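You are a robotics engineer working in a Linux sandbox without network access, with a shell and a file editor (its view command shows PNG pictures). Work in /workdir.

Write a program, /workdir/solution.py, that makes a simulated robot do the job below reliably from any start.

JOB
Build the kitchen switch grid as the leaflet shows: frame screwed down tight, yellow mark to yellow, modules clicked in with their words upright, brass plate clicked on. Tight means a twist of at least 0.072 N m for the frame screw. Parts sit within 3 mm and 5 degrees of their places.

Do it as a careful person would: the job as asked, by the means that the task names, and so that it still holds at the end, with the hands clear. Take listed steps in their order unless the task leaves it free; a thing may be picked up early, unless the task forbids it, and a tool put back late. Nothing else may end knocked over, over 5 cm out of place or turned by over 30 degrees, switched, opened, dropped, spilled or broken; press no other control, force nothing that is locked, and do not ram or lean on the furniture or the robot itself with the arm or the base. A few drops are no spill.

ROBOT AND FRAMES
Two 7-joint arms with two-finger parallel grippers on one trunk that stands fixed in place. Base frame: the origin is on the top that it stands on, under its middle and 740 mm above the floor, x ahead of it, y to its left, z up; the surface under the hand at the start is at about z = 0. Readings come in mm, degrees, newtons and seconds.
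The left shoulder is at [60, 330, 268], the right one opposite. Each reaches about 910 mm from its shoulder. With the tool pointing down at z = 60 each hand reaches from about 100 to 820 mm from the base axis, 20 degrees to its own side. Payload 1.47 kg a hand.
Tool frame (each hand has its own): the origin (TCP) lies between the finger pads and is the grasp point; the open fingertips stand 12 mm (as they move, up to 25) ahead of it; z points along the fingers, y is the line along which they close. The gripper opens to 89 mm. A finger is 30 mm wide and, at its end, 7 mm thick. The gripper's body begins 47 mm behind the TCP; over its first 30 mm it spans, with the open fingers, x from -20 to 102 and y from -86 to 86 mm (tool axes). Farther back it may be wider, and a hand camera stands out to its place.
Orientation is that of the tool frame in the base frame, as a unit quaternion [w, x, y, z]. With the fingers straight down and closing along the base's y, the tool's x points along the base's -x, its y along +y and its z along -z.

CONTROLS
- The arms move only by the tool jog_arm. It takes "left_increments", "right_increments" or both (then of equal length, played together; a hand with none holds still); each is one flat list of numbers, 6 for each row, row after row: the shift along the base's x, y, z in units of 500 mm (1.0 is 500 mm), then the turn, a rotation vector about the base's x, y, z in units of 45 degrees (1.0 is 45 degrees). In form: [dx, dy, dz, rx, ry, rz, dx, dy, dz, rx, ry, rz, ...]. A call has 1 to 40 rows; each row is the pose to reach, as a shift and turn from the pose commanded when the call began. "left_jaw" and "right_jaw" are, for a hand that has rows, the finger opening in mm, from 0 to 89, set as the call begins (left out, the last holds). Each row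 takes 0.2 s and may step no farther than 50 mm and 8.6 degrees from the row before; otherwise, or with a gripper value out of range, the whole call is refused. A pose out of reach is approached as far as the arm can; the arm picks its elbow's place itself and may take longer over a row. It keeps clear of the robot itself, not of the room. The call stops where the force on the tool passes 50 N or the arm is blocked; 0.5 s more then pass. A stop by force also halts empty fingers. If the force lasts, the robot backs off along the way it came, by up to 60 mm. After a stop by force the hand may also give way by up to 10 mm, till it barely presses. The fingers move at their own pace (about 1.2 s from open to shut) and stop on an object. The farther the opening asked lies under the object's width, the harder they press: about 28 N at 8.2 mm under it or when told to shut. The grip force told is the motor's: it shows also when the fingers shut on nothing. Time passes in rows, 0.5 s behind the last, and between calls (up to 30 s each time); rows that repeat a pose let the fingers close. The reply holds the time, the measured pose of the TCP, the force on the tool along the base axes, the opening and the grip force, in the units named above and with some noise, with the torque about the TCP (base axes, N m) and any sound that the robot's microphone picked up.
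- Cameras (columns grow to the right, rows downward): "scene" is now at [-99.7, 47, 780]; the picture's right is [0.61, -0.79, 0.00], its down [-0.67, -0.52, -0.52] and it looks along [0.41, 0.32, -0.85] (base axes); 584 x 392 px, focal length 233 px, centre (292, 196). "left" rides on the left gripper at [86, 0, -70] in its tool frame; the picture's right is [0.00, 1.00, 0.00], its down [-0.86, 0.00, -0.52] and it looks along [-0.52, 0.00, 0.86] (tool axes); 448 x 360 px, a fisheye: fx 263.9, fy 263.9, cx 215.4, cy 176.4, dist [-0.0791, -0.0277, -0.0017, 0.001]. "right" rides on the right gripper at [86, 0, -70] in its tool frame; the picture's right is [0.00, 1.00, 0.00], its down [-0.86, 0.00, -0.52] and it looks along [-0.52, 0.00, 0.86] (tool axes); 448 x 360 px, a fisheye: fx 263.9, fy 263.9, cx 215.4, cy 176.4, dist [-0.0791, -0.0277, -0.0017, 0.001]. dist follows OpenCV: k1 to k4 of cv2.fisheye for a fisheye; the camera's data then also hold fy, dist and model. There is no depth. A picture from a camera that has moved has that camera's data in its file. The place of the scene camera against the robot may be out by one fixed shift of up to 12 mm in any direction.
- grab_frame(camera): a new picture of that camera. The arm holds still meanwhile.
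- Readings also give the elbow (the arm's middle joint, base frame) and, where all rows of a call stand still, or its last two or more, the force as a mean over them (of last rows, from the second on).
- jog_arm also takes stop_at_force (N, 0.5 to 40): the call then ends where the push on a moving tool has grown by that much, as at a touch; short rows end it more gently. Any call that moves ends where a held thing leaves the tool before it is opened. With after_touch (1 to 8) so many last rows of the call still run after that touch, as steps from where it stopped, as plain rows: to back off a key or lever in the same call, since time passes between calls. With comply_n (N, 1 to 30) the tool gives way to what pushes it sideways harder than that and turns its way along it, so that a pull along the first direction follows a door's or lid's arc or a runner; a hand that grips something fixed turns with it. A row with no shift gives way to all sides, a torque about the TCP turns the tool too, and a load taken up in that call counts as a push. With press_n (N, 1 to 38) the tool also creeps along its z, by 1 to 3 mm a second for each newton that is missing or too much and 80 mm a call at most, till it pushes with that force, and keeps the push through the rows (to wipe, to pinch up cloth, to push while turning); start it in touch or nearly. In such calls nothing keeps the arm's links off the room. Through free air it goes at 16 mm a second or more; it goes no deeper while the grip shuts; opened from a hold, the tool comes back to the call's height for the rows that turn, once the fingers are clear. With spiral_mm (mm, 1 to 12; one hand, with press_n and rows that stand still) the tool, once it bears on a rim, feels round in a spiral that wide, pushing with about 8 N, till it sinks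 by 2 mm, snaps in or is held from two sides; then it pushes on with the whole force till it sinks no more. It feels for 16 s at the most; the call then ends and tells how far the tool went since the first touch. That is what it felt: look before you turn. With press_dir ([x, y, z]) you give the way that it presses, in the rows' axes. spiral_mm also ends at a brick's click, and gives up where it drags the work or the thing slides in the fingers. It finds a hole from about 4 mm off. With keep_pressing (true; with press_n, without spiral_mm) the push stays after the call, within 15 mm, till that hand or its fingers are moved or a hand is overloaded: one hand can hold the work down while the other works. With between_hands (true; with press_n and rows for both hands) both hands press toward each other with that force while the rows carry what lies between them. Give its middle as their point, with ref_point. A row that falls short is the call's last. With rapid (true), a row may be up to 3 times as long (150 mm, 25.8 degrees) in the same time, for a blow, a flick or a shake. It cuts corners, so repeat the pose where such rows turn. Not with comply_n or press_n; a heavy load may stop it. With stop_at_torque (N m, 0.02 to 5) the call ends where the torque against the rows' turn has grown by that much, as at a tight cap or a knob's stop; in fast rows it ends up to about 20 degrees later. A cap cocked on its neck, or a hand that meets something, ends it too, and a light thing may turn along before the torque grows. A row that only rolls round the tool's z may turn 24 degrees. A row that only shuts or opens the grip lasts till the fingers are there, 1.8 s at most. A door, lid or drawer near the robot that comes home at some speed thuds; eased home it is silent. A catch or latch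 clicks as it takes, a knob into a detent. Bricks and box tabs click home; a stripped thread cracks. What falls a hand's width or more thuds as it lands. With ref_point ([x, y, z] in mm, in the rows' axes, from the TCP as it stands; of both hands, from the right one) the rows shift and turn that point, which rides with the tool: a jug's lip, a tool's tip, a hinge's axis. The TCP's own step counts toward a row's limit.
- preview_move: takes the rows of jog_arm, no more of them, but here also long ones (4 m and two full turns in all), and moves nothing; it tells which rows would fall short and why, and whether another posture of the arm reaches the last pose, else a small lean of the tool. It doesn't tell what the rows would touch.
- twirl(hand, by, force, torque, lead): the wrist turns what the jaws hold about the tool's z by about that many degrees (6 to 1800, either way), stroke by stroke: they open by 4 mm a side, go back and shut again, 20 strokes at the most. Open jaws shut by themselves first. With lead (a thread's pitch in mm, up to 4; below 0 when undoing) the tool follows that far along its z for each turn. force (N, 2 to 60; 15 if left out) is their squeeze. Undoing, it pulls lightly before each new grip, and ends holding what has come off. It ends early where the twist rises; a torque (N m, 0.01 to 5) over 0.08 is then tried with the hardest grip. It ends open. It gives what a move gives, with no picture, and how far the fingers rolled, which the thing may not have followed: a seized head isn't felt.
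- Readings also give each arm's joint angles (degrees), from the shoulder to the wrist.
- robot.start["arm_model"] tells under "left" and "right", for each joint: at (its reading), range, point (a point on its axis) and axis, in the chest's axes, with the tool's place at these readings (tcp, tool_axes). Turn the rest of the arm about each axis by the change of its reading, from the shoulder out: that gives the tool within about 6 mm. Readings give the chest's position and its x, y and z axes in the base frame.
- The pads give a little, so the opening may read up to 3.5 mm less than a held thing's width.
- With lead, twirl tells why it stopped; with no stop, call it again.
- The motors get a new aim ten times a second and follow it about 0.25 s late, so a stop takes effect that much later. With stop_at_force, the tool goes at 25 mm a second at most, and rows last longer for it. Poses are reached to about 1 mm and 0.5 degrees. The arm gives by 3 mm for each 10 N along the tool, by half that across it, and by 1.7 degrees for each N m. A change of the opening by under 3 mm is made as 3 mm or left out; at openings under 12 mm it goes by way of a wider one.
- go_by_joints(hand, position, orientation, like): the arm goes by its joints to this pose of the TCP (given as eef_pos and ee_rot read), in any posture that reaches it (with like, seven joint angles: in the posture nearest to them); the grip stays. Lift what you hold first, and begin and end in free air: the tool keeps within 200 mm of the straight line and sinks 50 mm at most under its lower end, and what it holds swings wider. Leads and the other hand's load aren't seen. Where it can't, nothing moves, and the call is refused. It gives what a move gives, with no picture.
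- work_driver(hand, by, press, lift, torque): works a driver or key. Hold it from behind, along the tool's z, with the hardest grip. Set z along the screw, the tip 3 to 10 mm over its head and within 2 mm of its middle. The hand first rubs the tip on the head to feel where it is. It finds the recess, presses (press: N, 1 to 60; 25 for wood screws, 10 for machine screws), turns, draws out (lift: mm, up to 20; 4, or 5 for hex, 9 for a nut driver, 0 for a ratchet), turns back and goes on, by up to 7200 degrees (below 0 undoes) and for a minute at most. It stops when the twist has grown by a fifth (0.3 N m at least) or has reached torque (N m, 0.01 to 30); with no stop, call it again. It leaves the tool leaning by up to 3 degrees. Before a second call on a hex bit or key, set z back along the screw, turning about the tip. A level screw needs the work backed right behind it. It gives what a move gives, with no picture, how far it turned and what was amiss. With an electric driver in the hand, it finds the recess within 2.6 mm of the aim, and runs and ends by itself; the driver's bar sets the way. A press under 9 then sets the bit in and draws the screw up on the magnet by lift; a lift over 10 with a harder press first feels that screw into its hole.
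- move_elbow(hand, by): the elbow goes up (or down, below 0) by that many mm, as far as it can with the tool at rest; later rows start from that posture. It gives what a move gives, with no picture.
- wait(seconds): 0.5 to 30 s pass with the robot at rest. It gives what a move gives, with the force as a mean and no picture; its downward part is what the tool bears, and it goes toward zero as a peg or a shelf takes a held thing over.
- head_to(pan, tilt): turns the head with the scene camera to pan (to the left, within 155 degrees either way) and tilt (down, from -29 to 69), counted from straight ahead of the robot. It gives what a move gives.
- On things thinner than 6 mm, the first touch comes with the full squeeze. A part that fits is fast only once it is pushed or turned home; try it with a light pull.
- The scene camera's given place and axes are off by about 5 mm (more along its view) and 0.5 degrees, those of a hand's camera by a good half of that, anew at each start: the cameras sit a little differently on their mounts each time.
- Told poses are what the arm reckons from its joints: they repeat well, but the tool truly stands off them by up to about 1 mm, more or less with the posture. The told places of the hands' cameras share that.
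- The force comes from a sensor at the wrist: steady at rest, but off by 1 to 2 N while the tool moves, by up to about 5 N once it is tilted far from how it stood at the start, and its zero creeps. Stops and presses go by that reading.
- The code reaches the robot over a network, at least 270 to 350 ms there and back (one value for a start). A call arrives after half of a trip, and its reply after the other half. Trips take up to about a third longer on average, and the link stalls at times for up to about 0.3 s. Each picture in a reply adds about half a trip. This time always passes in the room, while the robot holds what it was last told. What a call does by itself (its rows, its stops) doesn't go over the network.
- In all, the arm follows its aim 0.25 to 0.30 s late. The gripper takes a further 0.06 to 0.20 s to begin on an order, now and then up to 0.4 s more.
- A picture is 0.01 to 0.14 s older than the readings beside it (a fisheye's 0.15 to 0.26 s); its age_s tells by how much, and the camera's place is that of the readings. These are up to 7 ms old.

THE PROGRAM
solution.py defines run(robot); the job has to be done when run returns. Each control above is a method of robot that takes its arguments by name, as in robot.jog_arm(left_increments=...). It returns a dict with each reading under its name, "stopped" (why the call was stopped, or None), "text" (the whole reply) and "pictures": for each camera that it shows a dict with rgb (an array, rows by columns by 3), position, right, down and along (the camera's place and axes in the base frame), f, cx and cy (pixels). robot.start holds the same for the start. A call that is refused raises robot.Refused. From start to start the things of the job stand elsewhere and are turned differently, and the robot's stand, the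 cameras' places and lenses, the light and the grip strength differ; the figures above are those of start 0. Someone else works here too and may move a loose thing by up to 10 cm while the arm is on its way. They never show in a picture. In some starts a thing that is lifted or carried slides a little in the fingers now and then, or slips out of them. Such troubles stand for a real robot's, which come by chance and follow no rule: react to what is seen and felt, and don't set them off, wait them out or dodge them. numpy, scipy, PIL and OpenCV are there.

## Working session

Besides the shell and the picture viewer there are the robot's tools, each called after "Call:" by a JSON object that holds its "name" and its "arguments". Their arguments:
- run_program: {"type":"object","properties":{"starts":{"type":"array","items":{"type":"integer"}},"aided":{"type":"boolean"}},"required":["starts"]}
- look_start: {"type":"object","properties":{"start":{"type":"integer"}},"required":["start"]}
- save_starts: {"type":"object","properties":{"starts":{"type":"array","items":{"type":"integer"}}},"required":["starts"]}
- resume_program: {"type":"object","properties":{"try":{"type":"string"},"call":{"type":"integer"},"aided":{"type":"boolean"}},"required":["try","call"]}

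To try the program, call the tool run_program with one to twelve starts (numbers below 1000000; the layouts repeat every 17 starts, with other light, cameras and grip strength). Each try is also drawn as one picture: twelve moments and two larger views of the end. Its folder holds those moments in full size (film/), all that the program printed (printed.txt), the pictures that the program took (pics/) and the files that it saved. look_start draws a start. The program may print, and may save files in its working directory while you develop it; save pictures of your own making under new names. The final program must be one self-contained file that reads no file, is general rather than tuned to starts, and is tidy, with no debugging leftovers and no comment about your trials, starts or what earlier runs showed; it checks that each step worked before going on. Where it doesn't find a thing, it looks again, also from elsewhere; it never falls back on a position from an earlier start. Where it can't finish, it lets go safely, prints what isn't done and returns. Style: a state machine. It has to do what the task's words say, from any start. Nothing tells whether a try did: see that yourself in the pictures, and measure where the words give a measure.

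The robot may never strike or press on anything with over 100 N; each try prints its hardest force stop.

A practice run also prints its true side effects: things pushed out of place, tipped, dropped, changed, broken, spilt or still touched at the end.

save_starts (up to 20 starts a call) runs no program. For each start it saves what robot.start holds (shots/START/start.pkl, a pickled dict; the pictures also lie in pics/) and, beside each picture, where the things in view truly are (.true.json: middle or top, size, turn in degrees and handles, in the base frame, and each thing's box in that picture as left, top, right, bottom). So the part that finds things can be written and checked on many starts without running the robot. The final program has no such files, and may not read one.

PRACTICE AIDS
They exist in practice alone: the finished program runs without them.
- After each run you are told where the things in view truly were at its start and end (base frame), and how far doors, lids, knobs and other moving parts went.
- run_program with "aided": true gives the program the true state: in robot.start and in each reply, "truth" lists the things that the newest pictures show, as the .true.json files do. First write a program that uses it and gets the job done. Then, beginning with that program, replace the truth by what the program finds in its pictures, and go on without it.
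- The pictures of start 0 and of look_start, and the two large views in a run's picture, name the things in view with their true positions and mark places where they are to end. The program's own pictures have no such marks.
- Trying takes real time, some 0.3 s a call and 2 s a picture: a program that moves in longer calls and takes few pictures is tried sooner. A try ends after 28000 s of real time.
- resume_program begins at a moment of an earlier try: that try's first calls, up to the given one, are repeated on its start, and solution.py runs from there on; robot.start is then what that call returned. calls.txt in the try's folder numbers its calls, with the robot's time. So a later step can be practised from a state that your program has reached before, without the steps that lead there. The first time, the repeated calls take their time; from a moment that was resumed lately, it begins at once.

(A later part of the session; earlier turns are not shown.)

```bash
cd /workdir; cat src/s30_sight.py src/s40_things.py
```

```text
# ---------------------------------------------------------------- pictures and edge models

EDGE = 0.035       # step in log brightness per pixel that counts as half an edge


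def sample(image, uv):
    spots = np.asarray(uv, np.float32).reshape(-1, 1, 2)
    values = [cv2.remap(image, spots[i:i + 30000], None, cv2.INTER_LINEAR, borderMode=cv2.BORDER_REPLICATE)
              for i in range(0, len(spots), 30000)]
    return np.concatenate(values or [np.zeros((0, image.shape[2]))]).reshape(*uv.shape[:-1], image.shape[2])


def blur(image, sigma):
    return cv2.GaussianBlur(image, (0, 0), sigma)


def edge_field(tone, step=EDGE):
    """Per pixel: how surely an edge runs there, times the cosine and sine of twice its direction."""
    gx, gy = cv2.Sobel(tone, -1, 1, 0, scale=1 / 8), cv2.Sobel(tone, -1, 0, 1, scale=1 / 8)
    xx, yy, xy = (gx * gx).mean(2), (gy * gy).mean(2), (gx * gy).mean(2)
    return np.dstack([yy - xx, -2 * xy]) / (xx + yy + step ** 2)[..., None]


def doubled(directions):
    u, v = np.moveaxis(unit(directions), -1, 0)
    return np.stack([u * u - v * v, 2 * u * v], -1)


def through_box(points, eye, low, high):
    """Where the lines from the points (0) to the eye (1) enter and leave a box."""
    way = eye - points + 1e-9
    a, b = (low - points) / way, (high - points) / way
    return np.maximum(np.minimum(a, b).max(-1), 0), np.minimum(np.maximum(a, b).min(-1), 1)


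class View:
    """One picture with its lens, its camera's pose and the parts of the robot that hide things in it."""

    def __init__(self, rig, camera, picture):
        self.camera, self.mounts, self.told = camera, rig.mounts, camera_pose(picture)
        self.tools = {hand: rig.tool(hand) for hand in HANDS}
        self.focal = np.array([picture['f'], picture.get('fy', picture['f'])])
        self.centre, self.dist = np.array([picture['cx'], picture['cy']]), picture.get('dist')
        rgb = picture['rgb'].astype(np.float32)
        self.image = blur(rgb, 0.7) + 0.12 * np.median(rgb) + 1
        self.field = edge_field(np.log(self.image))
        self.window = np.ones((*rgb.shape[:2], 1), np.float32)
        if camera in HANDS:
            self.told = pose(-rig.camera_shift[camera]) @ self.told
            self.tools[camera] = self.told @ inverse(CAMERA)
            v, u = np.indices(rgb.shape[:2])
            self.window[(v > 312) | (np.hypot(u - 224, v - 180) > 226)] = 0
        self.window[[0, 1, -2, -1]] = self.window[:, [0, 1, -2, -1]] = 0
        balls, self.screens = [POST_BALLS], []
        for hand in HANDS:
            centres, radii, link = rig.balls(hand)
            bulky = (link < 8) & (radii > 6) & (np.linalg.norm(centres[0] - self.eye, axis=1) > radii + 22)
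            balls.append(np.c_[centres[0], radii][bulky])
            half, tip = rig.width(hand) / 2, finger_reach(rig.width(hand))
            for side in (0, 180):
                self.screens.append((inverse(self.tools[hand] @ turn(Z, side)),
                                     (-16, half - 0.3 if half > 3 else 0, tip - 55), (16, half + 11, tip + 0.7)))
        self.balls = np.concatenate(balls)

    def hide(self, T, boxes):
        """The same view with what lies behind these boxes left out."""
        view = copy.copy(self)
        view.screens = self.screens + [(inverse(T), low, high) for low, high in boxes]
        return view

    @property
    def pose(self):
        return self.told @ self.mounts[self.camera]

    @property
    def eye(self):
        return self.pose[:3, 3]

    def project(self, points):
        p = apply(inverse(self.pose), points)
        if self.dist is None:
            return p[..., :2] / np.maximum(p[..., 2:], 1) * self.focal + self.centre
        off = np.hypot(p[..., :1], p[..., 1:2]) + 1e-9
        angle = np.minimum(np.arctan2(off, p[..., 2:]), 1.25)
        bent = angle * np.polyval([*self.dist[::-1], 1], angle * angle)
        return p[..., :2] * bent / off * self.focal + self.centre

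    def sees(self, points, room=None):
        """Which of the points are in the picture with nothing of the robot or the room before them."""
        seen = sample(self.window, self.project(points))[:, 0] > 0.99
        points, eye = points[seen], self.eye
        rays, centres = unit(points - eye), self.balls[:, :3] - eye
        depth = rays @ centres.T
        free = ~((depth > 0) & ((centres ** 2).sum(1) - depth ** 2 < self.balls[:, 3] ** 2)
                 & (depth - self.balls[:, 3] < np.linalg.norm(points - eye, axis=1)[:, None])).any(1)
        boxes = [(inverse(T), -half, half) for parts in room.boxes.values() for T, half in parts] if room else []
        for T, low, high in self.screens + boxes:
            enter, leave = through_box(apply(T, points), apply(T, eye), low, high)
            free &= enter >= leave
        seen[seen] = free
        return seen

    def edge_points(self, points, tangents, reach):
        """The picture's edge nearest to each projected point: place, normal and strength."""
        uv = self.project(points)
        along = unit(self.project(points + 0.5 * tangents) - uv)
        normal = along[:, ::-1] * (-1, 1)
        offsets = span(-reach - 1, reach + 1, 0.25)
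        profile = sample(self.image, uv[:, None, None] + offsets[:, None, None] * normal[:, None, None]
                         + np.array([[-1], [0], [1]]) * along[:, None, None]).mean(2)
        slope = np.sqrt(((profile[:, 4:] - profile[:, :-4]) ** 2).mean(2)) / profile.mean((1, 2))[:, None]
        before, at, after = slope[:, :-2], slope[:, 1:-1], slope[:, 2:]
        merit = np.where((at >= before) & (at >= after), np.sqrt(at), 0) * np.exp(-(offsets[3:-3] / reach) ** 2)
        best = np.arange(len(uv)), merit.argmax(1)
        fine = (before - after)[best] / np.minimum((before - 2 * at + after)[best], -1e-6) / 8
        found = uv + normal * (offsets[3:-3][best[1]] + np.clip(fine, -0.2, 0.2))[:, None]
        return found, normal, at[best] * (merit[best] > 0)


def slab(x, y, z0, z1):
    return (-x, -y, z0), (x, y, z1)


def outline(x0, x1, y0, y1, z):
    corners = [(x0, y0, z), (x1, y0, z), (x1, y1, z), (x0, y1, z)]
    return list(zip(corners, corners[1:] + corners[:1]))


def box_lines(boxes):
    lines = []
    for (x0, y0, z0), (x1, y1, z1) in boxes:
        bottom, top = outline(x0, x1, y0, y1, z0), outline(x0, x1, y0, y1, z1)
        lines += bottom + top + [(a[0], b[0]) for a, b in zip(bottom, top)]
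    return lines


class Shape:
    """A thing's edges in its own frame: lines, level rings (x, y, z, radius) and rods (z0, z1, radius)."""

    def __init__(self, step, lines=(), rings=(), rods=(), solids=()):
        self.step, self.rods, self.solids = step, rods, solids
        pieces = [self.stroke(a, b) for a, b in lines]
        for x, y, z, radius in rings:
            a = np.linspace(0, 2 * np.pi, max(8, int(6.3 * radius / step)), endpoint=False)
            c, s = np.cos(a), np.sin(a)
            pieces.append(np.c_[x + radius * c, y + radius * s, z + 0 * a, -s, c, 0 * a])
        self.marks = np.concatenate(pieces)

    def stroke(self, a, b):
        way = np.subtract(b, a, dtype=float)
        count = round(np.linalg.norm(way) / self.step)
        return np.c_[a + np.outer((np.arange(count) + 0.5) / max(count, 1), way), np.tile(unit(way), (count, 1))]

    def edges(self, view, T):
        """Points and tangents, in the thing's frame, of the edges that the view shows at this pose."""
        eye = apply(inverse(T), view.eye)
        side = unit(np.cross(Z, eye))
        marks = np.concatenate([self.marks] + [self.stroke(s * r * side + z0 * Z, s * r * side + z1 * Z)
                                               for z0, z1, r in self.rods for s in (-1, 1)])
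        points, way = marks[:, :3], eye - marks[:, :3]
        seen = np.linalg.norm(np.cross(unit(way), marks[:, 3:]), axis=1) > 0.35
        for low, high in self.solids:
            enter, leave = through_box(points, eye, np.add(low, 0.2), np.subtract(high, 0.2))
            seen &= enter >= leave
        for z0, z1, radius in self.rods:
            enter, leave = through_box(points, eye, (-999, -999, z0 + 0.2), (999, 999, z1 - 0.2))
            nearest = np.clip(-(points * way)[:, :2].sum(1) / ((way[:, :2] ** 2).sum(1) + 1e-9), enter, leave)
            seen &= (enter >= leave) | (np.hypot(*(points + nearest[:, None] * way)[:, :2].T) > 0.9 * radius)
        seen[seen] = view.sees(apply(T, points[seen]))
        return points[seen], marks[seen, 3:]


def likeness(shape, views, T, offsets=((0, 0, 0),), fields=None):
    """How well the pictures show the shape's edges (1: all of them) at the pose plus each offset."""
    total, count = np.zeros(len(offsets)), 0.15 * len(shape.marks)
    for view, field in zip(views, fields or [view.field for view in views]):
        points, tangents = shape.edges(view, T)
        points, tangents = apply(T, points), tangents @ T[:3, :3].T
        wanted = doubled(view.project(points + tangents) - view.project(points))
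        total += (sample(field, view.project(points + np.asarray(offsets)[:, None])) * wanted).sum((1, 2))
        count += len(points)
    return total / count


def nudge(twist):
    return pose(twist[:3], cv2.Rodrigues(np.radians(twist[3:]))[0])


def adjust(sights, place, count, reaches):
    """Find the unknowns x, each likely within 1, for which the poses place(x) put edges on edges.

    A sight is a view and a function that gives the edges which it shows at a pose.
    """
    def misses(x):
        return np.concatenate([((view.project(apply(T, points)) - found) * normal).sum(1)
                               for T, (view, points, found, normal, _) in zip(place(x), seen)])

    x = np.zeros(count)
    for reach in reaches:
        seen = []
        for T, (view, edges) in zip(place(x), sights):
            points, tangents = edges(view, T)
            seen.append((view, points, *view.edge_points(apply(T, points), tangents @ T[:3, :3].T, reach)))
        strength = np.concatenate([entry[-1] for entry in seen])
        miss, start = misses(x), x
        slopes = np.transpose([misses(x + 0.01 * dx) - miss for dx in np.eye(count)]) / 0.01
        for scale in np.geomspace(reach, max(0.4, reach / 5), 6):
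            weight = strength / (strength + EDGE) / (1 + ((miss + slopes @ (x - start)) / scale) ** 2)
            weighted = slopes.T * weight
            x = np.linalg.solve(weighted @ slopes + np.eye(count), weighted @ (slopes @ start - miss))
    return place(x)


def fit(shape, views, T, freedom, reaches=(3, 2, 1.5)):
    """Refine a pose; the rows of freedom are its likely errors, as shifts and turns in the thing's frame."""
    return adjust([(view, shape.edges) for view in views], lambda x: [T @ nudge(x @ freedom)] * len(views),
                  len(freedom), reaches)[0]


def freedoms(*sizes, axes=np.eye(3)):
    """Likely errors along and about three axes (columns, in the thing's frame); zero sizes are left out."""
    return (np.kron(np.eye(2), axes.T) * np.array(sizes)[:, None])[np.nonzero(sizes)]


def search(shape, views, poses, radius, step, freedom, keep=4, plane=(X, Y)):
    """Try each pose at all offsets in a plane, refine the best; gives (likeness, pose)."""
    offsets = np.array(list(itertools.product(span(-radius, radius, step), repeat=2))) @ np.array(plane)
    pixels = [step * view.focal[0] / np.linalg.norm(poses[0][:3, 3] - view.eye) for view in views]
    fields = [blur(view.field, 0.2 + size / 2) for view, size in zip(views, pixels)]
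    scores = np.array([likeness(shape, views, T, offsets, fields) for T in poses])
    results = []
    for i in np.argsort(-scores.max(1))[:keep]:
        T = fit(shape, views, pose(offsets[scores[i].argmax()]) @ poses[i], freedom, (1.5 + max(pixels), 2, 1.5))
        results.append((likeness(shape, views, T)[0], T))
    return max(results, key=lambda result: result[0])


class TableMap:
    """The pictures laid onto a level plane and merged: log colour, less that of the bare table."""

    def __init__(self, views, room, T, half_x, half_y, cell):
        self.cell = cell
        xs, ys = span(-half_x, half_x, cell), span(-half_y, half_y, cell)
        self.points = apply(T, np.dstack([*np.meshgrid(xs, ys), np.zeros((len(ys), len(xs)))]))
        size, coarse = (len(xs), len(ys)), (len(xs) // 4, len(ys) // 4)
        probes = cv2.resize(self.points, coarse)
        total, self.weight = np.zeros(self.points.shape, np.float32), np.zeros(size[::-1], np.float32)
        for view in views:
            seen = view.sees(probes.reshape(-1, 3), room).reshape(coarse[::-1])
            if seen.sum() < 50:
                continue
            tone = np.log(sample(view.image, view.project(self.points)))
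            small = cv2.resize(tone, coarse, interpolation=cv2.INTER_AREA)
            steep = (view.eye - probes)[..., 2] / np.linalg.norm(view.eye - probes, axis=2)
            table = np.median(small[seen & (steep >= np.median(steep[seen]))], 0)
            for tolerance in (0.25, 0.15, 0.1):
                off = small - table
                bare = seen * np.exp(-(off ** 2).mean(2) / tolerance ** 2 - off.var(2) / 0.04 ** 2)
                bare = bare.astype(np.float32)[..., None]
                table = (blur(bare * small, 12 / cell) + 1e-3 * table) / (blur(bare, 12 / cell)[..., None] + 1e-3)
            weight = (cv2.resize(np.float32(seen), size) > 0.99) \
                * cv2.resize(steep ** 4 * (300 / (view.eye[2] - T[2, 3])) ** 2, size)
            total += weight[..., None] * (tone - cv2.resize(table, size))
            self.weight += weight
        self.colour = total / (self.weight[..., None] + 1e-4)

    def peaks(self, merit, count, apart_by):
        """The best places of a merit map, as (merit, point)."""
        merit, found = merit.copy(), []
        for _ in range(count):
            i = np.unravel_index(merit.argmax(), merit.shape)
            found.append((float(merit[i]), self.points[i]))
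            merit[np.linalg.norm(self.points - self.points[i], axis=2) < apart_by] = -1
        return found


# ---------------------------------------------------------------- the things of the job

@dataclass(eq=False)
class Grip:
    tool: np.ndarray    # the tool's pose in the thing's frame
    width: float
    opening: float
    use: str            # 'fit' the thing from this grip, 'pass' it to the other hand, or only 'shift' it
    cost: float = 0.0


@dataclass(eq=False)
class Rest:
    """A way of lying on the table."""
    pose: np.ndarray    # at yaw 0
    period: int         # of its yaw
    grips: list


@dataclass(eq=False)
class Kind:
    """A sort of thing; its z axis points up when it is fitted or used."""
    shape: Shape
    bulk: list          # boxes that hold it
    holds: list         # grips to fit it from
    rests: list         # the usual one first
    spot: float         # radius of its patch of colour
    middle: float       # z of that patch
    level: float        # height at which the patch shows best on a map
    sure: float         # likeness that proves it in a close picture


@dataclass(eq=False)
class Thing:
    name: str
    kind: Kind
    colour: tuple
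    seat: tuple = None              # its place on the frame
    pose: np.ndarray = None         # where it lies or sits, if that is known
    rest: Rest = None
    last: np.ndarray = None         # the point where it was seen or held last
    home: np.ndarray = None         # where it was first picked up
    hand: str = None
    grip: Grip = None
    in_hand: np.ndarray = None      # its pose in the tool's frame
    failed: tuple = ()              # the (hand, grip) pairs that have not worked where it lies
    done: bool = False


def lying(tilt, height, roll=0):
    """Pose of a thing on its side, its z axis along x and rising by tilt."""
    return shift(z=height) @ turn(Y, 90 - tilt) @ turn(Z, roll)


def both_ways(tips, width, opening, use, cost=0.0):
    """The two grips, half a turn apart, that have the fingertips at this pose."""
    return [Grip(tips @ turn(Z, yaw) @ shift(z=-finger_reach(width)), width, opening, use, cost + yaw / 90)
            for yaw in (0, 180)]


def pinches(rest, use, width, openings, floor, leans, behind=None, across=None, yaw=0, cost=0):
    """Grips from above whose fingers end 'floor' over the table and lean along yaw.

    They stay behind an edge (x, height), or close across a point (x, height).
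    """
    grips = []
    for lean, (rank, opening) in itertools.product(leans, enumerate(openings)):
        c, s = np.cos(np.radians(lean)), np.sin(np.radians(lean))
        z = floor + 12 * abs(s)
        if behind:
            x, out = behind[0], -15 * c if lean >= 0 else ((behind[1] - z) * s - 15) / c
        else:
            x, out = across[0], ((across[1] - z) * s + np.clip(30 * s, -9, 9)) / c
        tips = inverse(rest) @ flat(x, 0, yaw) @ down((out, 0, z), 0, lean)
        grips += both_ways(tips, width, opening, use, cost + abs(lean) / (5 if lean > 0 else 3) + 8 * rank)
    return grips


def end_on(z, width, opening, yaws):
    """Grips along the thing's z axis, from above, with the fingertips at z."""
    return [grip for yaw in yaws for grip in both_ways(down((0, 0, z), yaw), width, opening, 'fit')]


def through_windows(depth, width, opening):
    """Grips with a finger in each outer window of a row, upright or rolled for a longer reach."""
    return [grip for y in (-31, 31) for roll in (0, -10, 10)
            for grip in both_ways(down((0, y, -depth), 90) @ turn(X, roll), width, opening, 'fit', abs(roll))]


def windows(half_x, half_y, z, seats=tuple(itertools.product((-31, 0, 31), (-31, 31)))):
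    return [line for x, y in seats for line in outline(x - half_x, x + half_x, y - half_y, y + half_y, z)]


def mirrored(lines):
    return [(np.multiply(a, flip), np.multiply(b, flip)) for a, b in lines for flip in ((1, 1, 1), (1, -1, 1))]


LEANS = (0, 15, -15, 30, -30, 45, -45)
LEVEL = freedoms(5, 5, 0, 0, 0, 5)


def module_kind():
    """Origin under the flange, z out of the face, y to the top of its word."""
    bulk = [slab(10.5, 18, -22, 0), slab(13, 21, 0, 2.7), slab(11.25, 16, 2.7, 12.5)]
    holds = end_on(3.5, 32, 46, (0,))
    broad, narrow, face_down = lying(6.5, 13, 180), lying(7.8, 20.8, 90), shift(z=14.5) @ turn(X, 180)
    rests = [Rest(broad, 360, pinches(broad, 'pass', 36, (52, 44), 2, LEANS[:-1], behind=(-4, 26))
                  + pinches(broad, 'shift', 38, (54, 46), 3, LEANS, across=(-3, 13), yaw=90)
                  + pinches(broad, 'shift', 42, (56, 49), 6, LEANS, across=(3, 16))
                  + pinches(broad, 'shift', 42, (56,), 21.5, LEANS[:1], across=(0, 24), cost=30)),
             Rest(narrow, 360, pinches(narrow, 'pass', 21, (38, 30), 8, LEANS[:-1], behind=(-5.5, 42))
                  + pinches(narrow, 'shift', 38, (54,), 12, LEANS, across=(-3, 24), yaw=90)),
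             Rest(shift(z=22), 180, holds + pinches(shift(z=22), 'shift', 26, (42,), 12, LEANS, across=(0, 24), yaw=90)),
             Rest(face_down, 180, pinches(face_down, 'pass', 36, (52,), 18, LEANS[3:], across=(0, 28))
                  + pinches(face_down, 'shift', 21, (38,), 18, LEANS, across=(0, 28), yaw=90))]
    return Kind(Shape(4, box_lines(bulk), solids=bulk), bulk + [((-8, -5, 12), (8, 14, 16))], holds, rests,
                13, -4, 22, 0.3)


def screw_kind():
    """Origin under the head."""
    side = lying(7, 4.5)
    grips = pinches(side, 'pass', 4, (16,), 0.3, (0, -15), behind=(-6.5, 9)) \
        + pinches(side, 'shift', 8.8, (20,), 0.3, LEANS, across=(1, 4.5)) \
        + pinches(side, 'shift', 24, (36,), 0.3, LEANS, across=(-8, 3), yaw=90)
    shape = Shape(2, rings=[(0, 0, 0, 4.5), (0, 0, 4, 4.2), (0, 0, -20, 1.8)], rods=[(-20, 0, 2), (0, 4, 4.5)])
    return Kind(shape, [slab(2, 2, -20, 0), slab(4.5, 4.5, 0, 4)], end_on(-1.5, 8.8, 22, (0,)),
                [Rest(side, 360, grips)], 5, -6, 3, 0.16)


def driver_kind():
    """Origin at the tip."""
    side = lying(4.3, 3.3)
    shape = Shape(5, rings=[(0, 0, 1, 1.6), (0, 0, 100, 11), (0, 0, 124, 13.3), (0, 0, 188, 16.8), (0, 0, 203, 11)],
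                  rods=[(0, 100, 2.75), (100, 124, 13.5), (124, 145, 14.4), (145, 188, 16.6), (188, 200, 16)])
    grips = pinches(side, 'pass', 32, (55, 44), 3, LEANS[:-1], behind=(146, 30))
    return Kind(shape, [slab(3, 3, 0, 100), slab(14, 14, 100, 140), slab(17, 17, 140, 204)],
                end_on(154, 33.6, 55, (0,)), [Rest(side, 360, grips)], 17, 156, 22, 0.35)


def panel_kind(lines, rings, thickness, height, holds):
    """The frame or the plate; origin in the middle of the top face.  It lies on a rest or on the table."""
    return Kind(Shape(8, outline(-73, 73, -73, 73, 0) + lines, rings), [slab(73, 73, -thickness, 0)], holds,
                [Rest(shift(z=z), 180, holds) for z in (height, thickness)], 55, 0, 22, 0.4)


SCREW_HOLES = [(x, 0, 0, 2.5) for x in (-56, 56)]
MODULE, SCREW, DRIVER = module_kind(), screw_kind(), driver_kind()
FRAME = panel_kind(windows(10.8, 18.3, 0), SCREW_HOLES, 12, 34, through_windows(8, 40, 50))
PLATE = panel_kind(windows(12, 16.5, 0), [], 9, 31, through_windows(7, 38, 48))
BLOCK = Kind(Shape(6, box_lines([slab(40, 22, -20, 0)]), solids=[slab(40, 22, -20, 0)]),
             [slab(40, 22, -20, 0)], [], [Rest(shift(z=20), 180, [])], 22, 0, 22, 0.4)

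FRAME_HEIGHT = 62.0     # of its top face, seated on the box
BOX_MARK, FRAME_MARK = (0, 92, 18), (0, 61, 0)
BOX_BULK = [((-121, -101, 0), (121, 111, 20)), slab(70, 70, 0, 59)]
BOX = Shape(8, outline(-69, 69, -69, 69, 58.6) + outline(-66, 66, -66, 66, 58.6)
            + outline(-119.6, 119.6, -99.6, 109.6, 18) + outline(-35, 35, 75, 103.3, 18.3)[1:]
            + outline(48, 62, -8, 8, 50)[::2] + outline(-48, -62, -8, 8, 50)[::2],
            [(x, 0, 50, 2) for x in (-56, 56)],
            solids=[slab(69, 69, 18, 50)] + [((x, -69, 50), (x + 3, 69, 58.6)) for x in (-69, 66)]
            + [((-69, y, 50), (69, y + 3, 58.6)) for y in (-69, 66)])
LEAFLET_SLOPE = turn(X, 60)
LEAFLET = Shape(10, [apply(LEAFLET_SLOPE, line) for line in outline(-213, 213, 0, 305, 0)])
OPEN_FINGERS = Shape(3, mirrored([((-14.4, 44.4, -20), (-14.4, 44.4, 5)), ((-10, 44.4, 9.8), (9, 44.4, 9.8)),
                                  ((15, 52, -4), (15, 52, 7)), ((15, 47, 9.8), (15, 50.5, 9.8))]))

# Colours against the bare table, in log units: brightness, red less green, green less blue; and their spread.
GREY, BRASS = ((-0.11, -0.09, -0.18), (0.3, 0.06, 0.08)), ((0.1, 0.07, 0.35), (0.6, 0.08, 0.16))
WOOD, STEEL = ((-0.15, 0.18, 0.18), (0.2, 0.06, 0.07)), ((-0.1, -0.06, -0.12), (0.7, 0.07, 0.1))
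RED, ORANGE = ((-0.35, 0.75, -0.09), (0.45, 0.35, 0.16)), ((-0.1, 0.36, 0.57), (0.4, 0.12, 0.3))
BLACK, WHITE = ((-0.65, -0.06, -0.16), (0.35, 0.08, 0.1)), ((0.44, -0.07, -0.14), (0.3, 0.06, 0.08))
BEIGE = ((0.33, -0.01, 0.02), (0.2, 0.05, 0.07))


def leaflet_steps():
    """The things in the order in which the leaflet uses them."""
    return [Thing('frame', FRAME, GREY, (0, 0, 0)),
            Thing('left screw', SCREW, STEEL, (-56, 0, 0)), Thing('right screw', SCREW, STEEL, (56, 0, 0)),
            Thing('screwdriver', DRIVER, BLACK, (0, 0, 0)),
            Thing('oven switch', MODULE, RED, (-31, 31, 0)), Thing('hob switch', MODULE, BLACK, (0, 31, 0)),
            Thing('fridge switch', MODULE, WHITE, (31, 31, 0)), Thing('neon', MODULE, ORANGE, (-31, -31, 0)),
            Thing('middle fuse', MODULE, BEIGE, (0, -31, 0)), Thing('right fuse', MODULE, BEIGE, (31, -31, 0)),
            Thing('brass plate', PLATE, BRASS, (0, 0, 9))]


def filling(boxes):
    """Balls (x, y, z, radius) that roughly fill some boxes."""
    balls = []
    for low, high in boxes:
        middle, half = np.add(low, high) / 2, np.subtract(high, low) / 2
        radius = max(half.min(), half.max() / 6)
        grid = [np.linspace(-h, h, 1 + int(np.ceil(h / radius))) for h in np.maximum(half - radius, 0)]
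        balls += [(*(middle + p), radius) for p in itertools.product(*grid)]
    return np.array(balls)
```

```bash
cd /workdir; cat src/s50_bench.py
```

```text
# ---------------------------------------------------------------- finding and measuring things

def tint(log_rgb):
    return log_rgb @ np.array([(1 / 3, 1, 0), (1 / 3, -1, 1), (1 / 3, 0, -1)], np.float32)


def closeness(log_rgb, colour):
    return np.exp(-(((tint(log_rgb) - colour[0]) / colour[1]) ** 2).sum(-1)).astype(np.float32)


def best_views(views, point, count):
    """The nearest views that show the point."""
    showing = [view for view in views if view.sees(point[None])[0]]
    return sorted(showing, key=lambda view: np.linalg.norm(view.eye - point))[:count]


def yellowness(views, T, point):
    """How much yellower a thing is at a point than at the opposite one: above 0 at its yellow mark."""
    yellow = []
    for side in (T, T @ turn(Z, 180)):
        spots = apply(side, [np.add(point, (x, y, 0)) for x in range(-26, 27, 4) for y in (-3, 0, 3)])
        tones = [np.log(sample(view.image, view.project(spots[view.sees(spots)])))
                 for view in best_views(views, apply(side, point), 3)]
        yellow.append(np.median(tint(np.concatenate(tones))[:, 2]) if tones else None)
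    return 0.0 if None in yellow else yellow[0] - yellow[1]


def word_below(view, T):
    """Log ratio of print at the lower and upper end of a module's face: above 0 if its word is upright."""
    ink = []
    for side in (-1, 1):
        spots = [[(x, side * y, 12.5) for x in span(-7, 7, 0.35)] for y in span(10.5, 13, 0.5)]
        tone = np.log(sample(view.image, view.project(apply(T, spots)))).mean(2)
        ink.append(np.median(np.abs(tone[:, 3:] - tone[:, :-3]).mean(0)))
    return np.log(ink[0] / ink[1])


def settle(kind, views, point, radius):
    """How a thing lies whose patch of colour is near the point; gives (likeness, pose, rest)."""
    results = []
    for rank, rest in enumerate(kind.rests):
        middle = apply(rest.pose, (0, 0, kind.middle))
        size = np.abs(np.array(kind.bulk) - (0, 0, kind.middle)).max()
        poses = [flat(*point[:2], yaw) @ shift(-middle[0], -middle[1]) @ rest.pose
                 for yaw in range(0, rest.period, 4 if size > 60 else 12)]
        like, T = search(kind.shape, views, poses, radius, 1.5 if kind is SCREW else 3,
                         freedoms(4, 4, 0.3, 0, 0, 6, axes=rest.pose[:3, :3].T))
        results.append((like - 0.06 * (rank > 0), T, rest))
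    return max(results, key=lambda result: result[0])


def eye_on(point, distance, yaw, tilt):
    """The tool pose from which the hand's camera looks at a point."""
    T = down((0, 0, 0), yaw, tilt)
    return pose(point - apply(T @ CAMERA, (0, 0, distance))) @ T


class Bench:
    """What is known about the table and the things on it, and the ways to look at them."""

    def __init__(self, rig, things):
        self.rig, self.room, self.things = rig, rig.room, things
        self.box = self.leaflet = self.frame = None
        for hand in HANDS:
            self.room.put(hand + ' foot', pose(rig.arms[hand].foot),
                          [slab(66, 36, 0, 24), slab(36, 66, 0, 24), slab(55, 55, 0, 24), ((-100, -25, 0), (0, 25, 50))])
        self.room.put('post', pose(), [slab(42, 42, 0, 40)])

    def snap(self, camera):
        return View(self.rig, camera, self.rig.call('grab_frame', camera=camera)['pictures'][camera])

    def look(self, point, distance, tilt=-28, yaws=(0, 60, -60, 110, -110, 180), hands=None):
        """A list with one picture of the point, or an empty one if no hand gets there."""
        for hand in hands or sorted(HANDS, key=lambda h: np.linalg.norm(self.rig.arms[h].foot - point)):
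            try:
                self.rig.reach(hand, [[eye_on(point, distance, yaw, tilt)] for yaw in yaws], gap=25)
                return [self.snap(hand)]
            except Trouble:
                continue
        return []

    # -- the fixed things

    def set_box(self, T):
        self.box = flat(*T[:2, 3], heading(T[:3, 0]), np.clip(T[2, 3], -1, 1))
        self.room.put('box', self.box, BOX_BULK)

    def set_leaflet(self, T):
        self.leaflet = T
        self.room.put('leaflet', T @ LEAFLET_SLOPE, [((-220, -5, -120), (220, 315, 5))])
        wall = max(apply(inverse(self.box), T[:3, 3])[1] + 235, 420)
        self.room.put('wall', self.box, [((-1500, wall, 0), (1500, wall + 400, 1500))])

    def spot_box(self, view):
        """Find the box and the leaflet behind it in a picture of the head camera."""
        along = view.pose[:3, 2]
        middle = view.eye - along * view.eye[2] / along[2]
        like, T = search(BOX, [view], [flat(*middle[:2], yaw) for yaw in range(0, 360, 10)], 200, 8,
                         freedoms(8, 8, 5, 0, 0, 5), 8)
        if like < 0.36:
            return False
        self.set_box(T)
        poses = [self.box @ flat(130, 200, yaw) for yaw in range(-12, 13, 3)]
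        like, T = search(LEAFLET, [view], poses, 150, 10, freedoms(10, 10, 0, 0, 0, 3))
        self.set_leaflet(T)
        return like > 0.2

    def calibrate(self, views):
        """Find how the hand cameras sit on their mounts, from pictures of the box and the open fingers."""
        def place(x):
            for hand, twist in zip(HANDS, x[4:].reshape(2, 6)):
                self.rig.mounts[hand] = nudge(twist * (2, 2, 3, 0.2, 0.2, 0.2))
            return [box @ nudge(x[:4] @ freedoms(10, 10, 0.4, 0, 0, 3))] * len(views) \
                + [view.tools[view.camera] for view in views]

        def fingers(*_):
            return OPEN_FINGERS.marks[:, :3], OPEN_FINGERS.marks[:, 3:]

        near = best_views(views, apply(self.box, (0, 0, 40)), 6)
        box = search(BOX, near, [flat(*self.box[:2, 3], heading(self.box[:3, 0]) + yaw) for yaw in (0, 180)],
                     24, 4, LEVEL)[1]
        if yellowness(views, box, BOX_MARK) < 0:
            box = box @ turn(Z, 180)
        box = adjust([(view, BOX.edges) for view in views] + [(view, fingers) for view in views],
                     place, 16, (14, 10, 6, 4, 2.5, 1.5, 1.5))[0]
        if likeness(BOX, near, box)[0] < 0.5:
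            raise Trouble('the box does not show where it was expected')
        self.set_box(box)

    # -- the loose things

    def lay(self, thing, T, rest=None):
        thing.pose, thing.rest, thing.last = T, rest, apply(T, (0, 0, thing.kind.middle))
        self.room.put(thing.name, T, thing.kind.bulk)
        if rest and thing.kind in (FRAME, PLATE) and T[2, 3] > 25:
            self.room.put(thing.name + ' rest', flat(*T[:2, 3], heading(T[:3, 0])), [slab(64, 64, 0, 22)])

    def forget(self, thing):
        thing.pose = None
        self.room.drop(thing.name)

    def sweep(self, offset=0):
        """Pictures of the whole table; an offset gives others than the first time."""
        views = []
        for column, x in enumerate((-290, -80, 130, 340)):
            for y in (-210, -30, 150)[::1 if column % 2 else -1]:
                point = apply(self.box, (x + offset, y - abs(offset) / 2, 0))
                views += self.look(point, 310, yaws=np.array([0, 60, -60, 110, -110, 180]) + offset)
        return views

    def chart(self, views, level, around=None):
        T, size = (self.box @ shift(50, -30), (540, 350)) if around is None else (shift(*around[:2]), (170, 170))
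        return TableMap(views, self.room, T @ shift(z=level), *size, 1.5 if level < 5 else 3)

    def candidates(self, thing, views, table):
        """Likely poses of a thing, the best first, as (score, pose, rest)."""
        kind, found = thing.kind, []
        alike = closeness(table.colour, thing.colour) * (table.weight > 0.02)
        alike *= self.room.distance(table.points, (thing.name + ' rest',)) > 2
        size = kind.spot / table.cell
        peaks = table.peaks(blur(alike, 0.6 * size) - blur(alike, 1.8 * size), 4 + 4 * (kind is SCREW), 2.5 * kind.spot + 10)
        for merit, point in peaks:
            near = best_views(views, point, 3)
            if near and merit > max(0.1, 0.35 * peaks[0][0]):
                like, T, rest = settle(kind, near, point, max(7, 0.8 * kind.spot))
                if kind is FRAME and yellowness(views, T, FRAME_MARK) < 0:
                    T = T @ turn(Z, 180)
                if like > 0.5 * kind.sure:
                    found.append((merit * min(like, 2 * kind.sure), T, rest))
        return sorted(found, key=lambda entry: -entry[0])

    def survey(self, views):
        """Note where all things lie, the large and the plainly coloured ones first."""
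        self.set_leaflet(search(LEAFLET, best_views(views, apply(self.leaflet, (0, 10, 15)), 5) or views,
                                [self.leaflet], 20, 5, freedoms(5, 5, 0, 0, 0, 1))[1])
        tables = {}
        for thing in sorted(self.things + [Thing('block', BLOCK, WOOD)],
                            key=lambda thing: (-thing.kind.spot, thing.colour in (WHITE, BEIGE))):
            level = thing.kind.level
            if level not in tables:
                tables[level] = self.chart(views, level)
            for _, T, rest in self.candidates(thing, views, tables[level])[:1]:
                self.lay(thing, T, rest)

    def confirm(self, thing, views):
        """Measure a lying thing anew from close by; tells whether it is still about there."""
        like, T, rest = settle(thing.kind, views, thing.last, 9) if views else (0, None, None)
        if like < thing.kind.sure:
            self.forget(thing)
            return False
        if rest.period == 180 and apart(T, thing.pose)[1] > 90:
            T = T @ turn(Z, 180)
        if thing.kind is FRAME and yellowness(views, T, FRAME_MARK) < -0.2:
            T = T @ turn(Z, 180)
        if apart(T, thing.pose)[0] > 15:
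            thing.failed = ()
        self.lay(thing, T, rest)
        return True

    def find(self, thing, doubted=None):
        """Look for a thing: around where it was last, from two sides, then twice over the whole table.

        What shows at a doubted point is passed over till the last look.
        """
        searches = [(None, 0), (None, 70)]
        if thing.last is not None and doubted is None:
            searches = [(thing.last * (1, 1, 0), 0), (thing.last * (1, 1, 0), 120)] + searches
        for count, (around, offset) in enumerate(searches, 1):
            views = self.sweep(offset) if around is None else \
                self.look(around, 300, yaws=np.array([0, 60, -60, 110, -110, 180]) + offset)
            for _, T, rest in self.candidates(thing, views, self.chart(views, thing.kind.level, around))[:3]:
                middle = apply(T, (0, 0, thing.kind.middle))
                if doubted is not None and count < len(searches) and np.linalg.norm(middle - doubted) < 25:
                    continue
                self.lay(thing, T, rest)
                distance = 130 + 2 * thing.kind.spot
                if self.confirm(thing, self.look(middle, distance, -10) or self.look(middle, 260, 0)):
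                    return
        raise Trouble(f'the {thing.name} is nowhere to be seen')

    def see_seated(self, thing, hand):
        """Check from above that the frame or the plate is at its seat; gives its pose."""
        seat = self.seats(thing.kind, thing.seat)[0]
        for look in (lambda: [self.snap(hand)], lambda: self.look(seat[:3, 3], 240, -10, (90, -90, 45, -45))):
            views = look()
            T = fit(thing.kind.shape, views, seat, freedoms(2, 2, 1, 1, 1, 1), (6, 3, 2, 1.5)) if views else seat
            if likeness(thing.kind.shape, views, T)[0] > thing.kind.sure and np.less(apart(T, seat), (3.5, 2)).all():
                return flat(*T[:2, 3], heading(T[:3, 0]), seat[2, 3])
        raise Trouble(f'the {thing.name} does not sit in its place')

    # -- held things

    def built(self):
        """The names of what belongs to the assembly."""
        return ['box'] + [thing.name for thing in self.things if thing.pose is not None and thing.rest is None]

    def seats(self, kind, seat):
        """The poses in which a thing of this kind is at its seat."""
        base = self.box @ shift(z=FRAME_HEIGHT) if self.frame is None else self.frame
        yaws = {FRAME: (0,), MODULE: (0,), PLATE: (0, 180)}.get(kind, range(0, 360, 30))
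        return [base @ flat(*seat[:2], yaw, seat[2]) for yaw in yaws]

    def assembly(self):
        """The edges of what has been built so far, and their pose."""
        if self.frame is None:
            return BOX, self.box
        modules = [thing for thing in self.things if thing.kind is MODULE]
        solids = [(np.add(low, thing.seat), np.add(high, thing.seat))
                  for thing in modules if thing.done for low, high in MODULE.bulk[1:3]]
        lines = outline(-73, 73, -73, 73, 0) + box_lines(solids) \
            + windows(10.8, 18.3, 0, [thing.seat[:2] for thing in modules if not thing.done])
        holes = [(*thing.seat, 2.5) for thing in self.things if thing.kind is SCREW and not thing.done]
        return Shape(4, lines, holes, solids=solids), self.frame

    def measure_held(self, thing, views, over_assembly):
        """Measure how a thing lies in the hand, whose own picture comes first.

        Each arm's reckoning is a little off.  Gives, for each view, the pose that takes true places
        to the places as that arm reckons them; without the assembly to go by, the holder's count as true.
        """
        kind, tool = thing.kind, views[0].tools[thing.hand]
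        pivot = tool @ shift(z=finger_reach(thing.grip.width) - 5)
        held = inverse(pivot) @ tool @ thing.in_hand
        shape, base = self.assembly()
        free = freedoms(1.5, 0.3, 1.5, 1.5 if kind.spot > 30 else 0.4, 2, 0.4)

        def refine(slide):
            T = pivot @ nudge(slide) @ held
            sights = [(view, kind.shape.edges) for view in views]
            sights += [(view.hide(T, kind.bulk), shape.edges) for view in views if over_assembly]

            def errors(x):
                twists = x[6:].reshape(-1, 6) * (1, 1, 0.7, 0.1, 0.1, 0.25)
                return [pose(T[:3, 3]) @ nudge(twist * (over_assembly or i > 0)) @ pose(-T[:3, 3])
                        for i, twist in enumerate(twists)]

            def place(x):
                offs = errors(x)
                true = inverse(offs[0]) @ pivot @ nudge(slide + x[:6] @ free) @ held
                return [off @ true for off in offs] + [off @ base for off in offs if over_assembly]

            poses = adjust(sights, place, 6 + 6 * len(views), (4, 3, 2, 1.5, 1.5))
            return max(likeness(kind.shape, [view], T)[0] for view, T in zip(views, poses)) \
                + np.mean([likeness(kind.shape, [view], T)[0] for view, T in zip(views, poses)]), poses

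        like, poses = refine(np.zeros(6))
        if over_assembly or kind is not SCREW:    # a screw's head alone does not tell a tilt from a slide
            pitches = span(-14, 14, 2) if kind.spot > 15 else span(-24, 24, 6)
            T = search(kind.shape, views, [pivot @ turn(Y, pitch) @ held for pitch in pitches], 9, 1.5,
                       freedoms(2, 1, 2, 0.5, 4, 0.5, axes=held[:3, :3].T), plane=(tool[:3, 0], tool[:3, 2]))[1]
            slid = inverse(pivot) @ T @ inverse(held)
            other = refine(np.array([slid[0, 3], 0, slid[2, 3], 0, turn_between(pose(), slid)[1], 0]))
            if other[0] > like + 0.2:
                like, poses = other
        if like < 0.5 * kind.sure:
            raise Trouble(f'the {thing.name} does not show in the {thing.hand} hand')
        thing.in_hand = inverse(tool) @ poses[0]
        return [T @ inverse(base) for T in poses[len(views):]] if over_assembly else \
            [T @ inverse(poses[0]) for T in poses]
```

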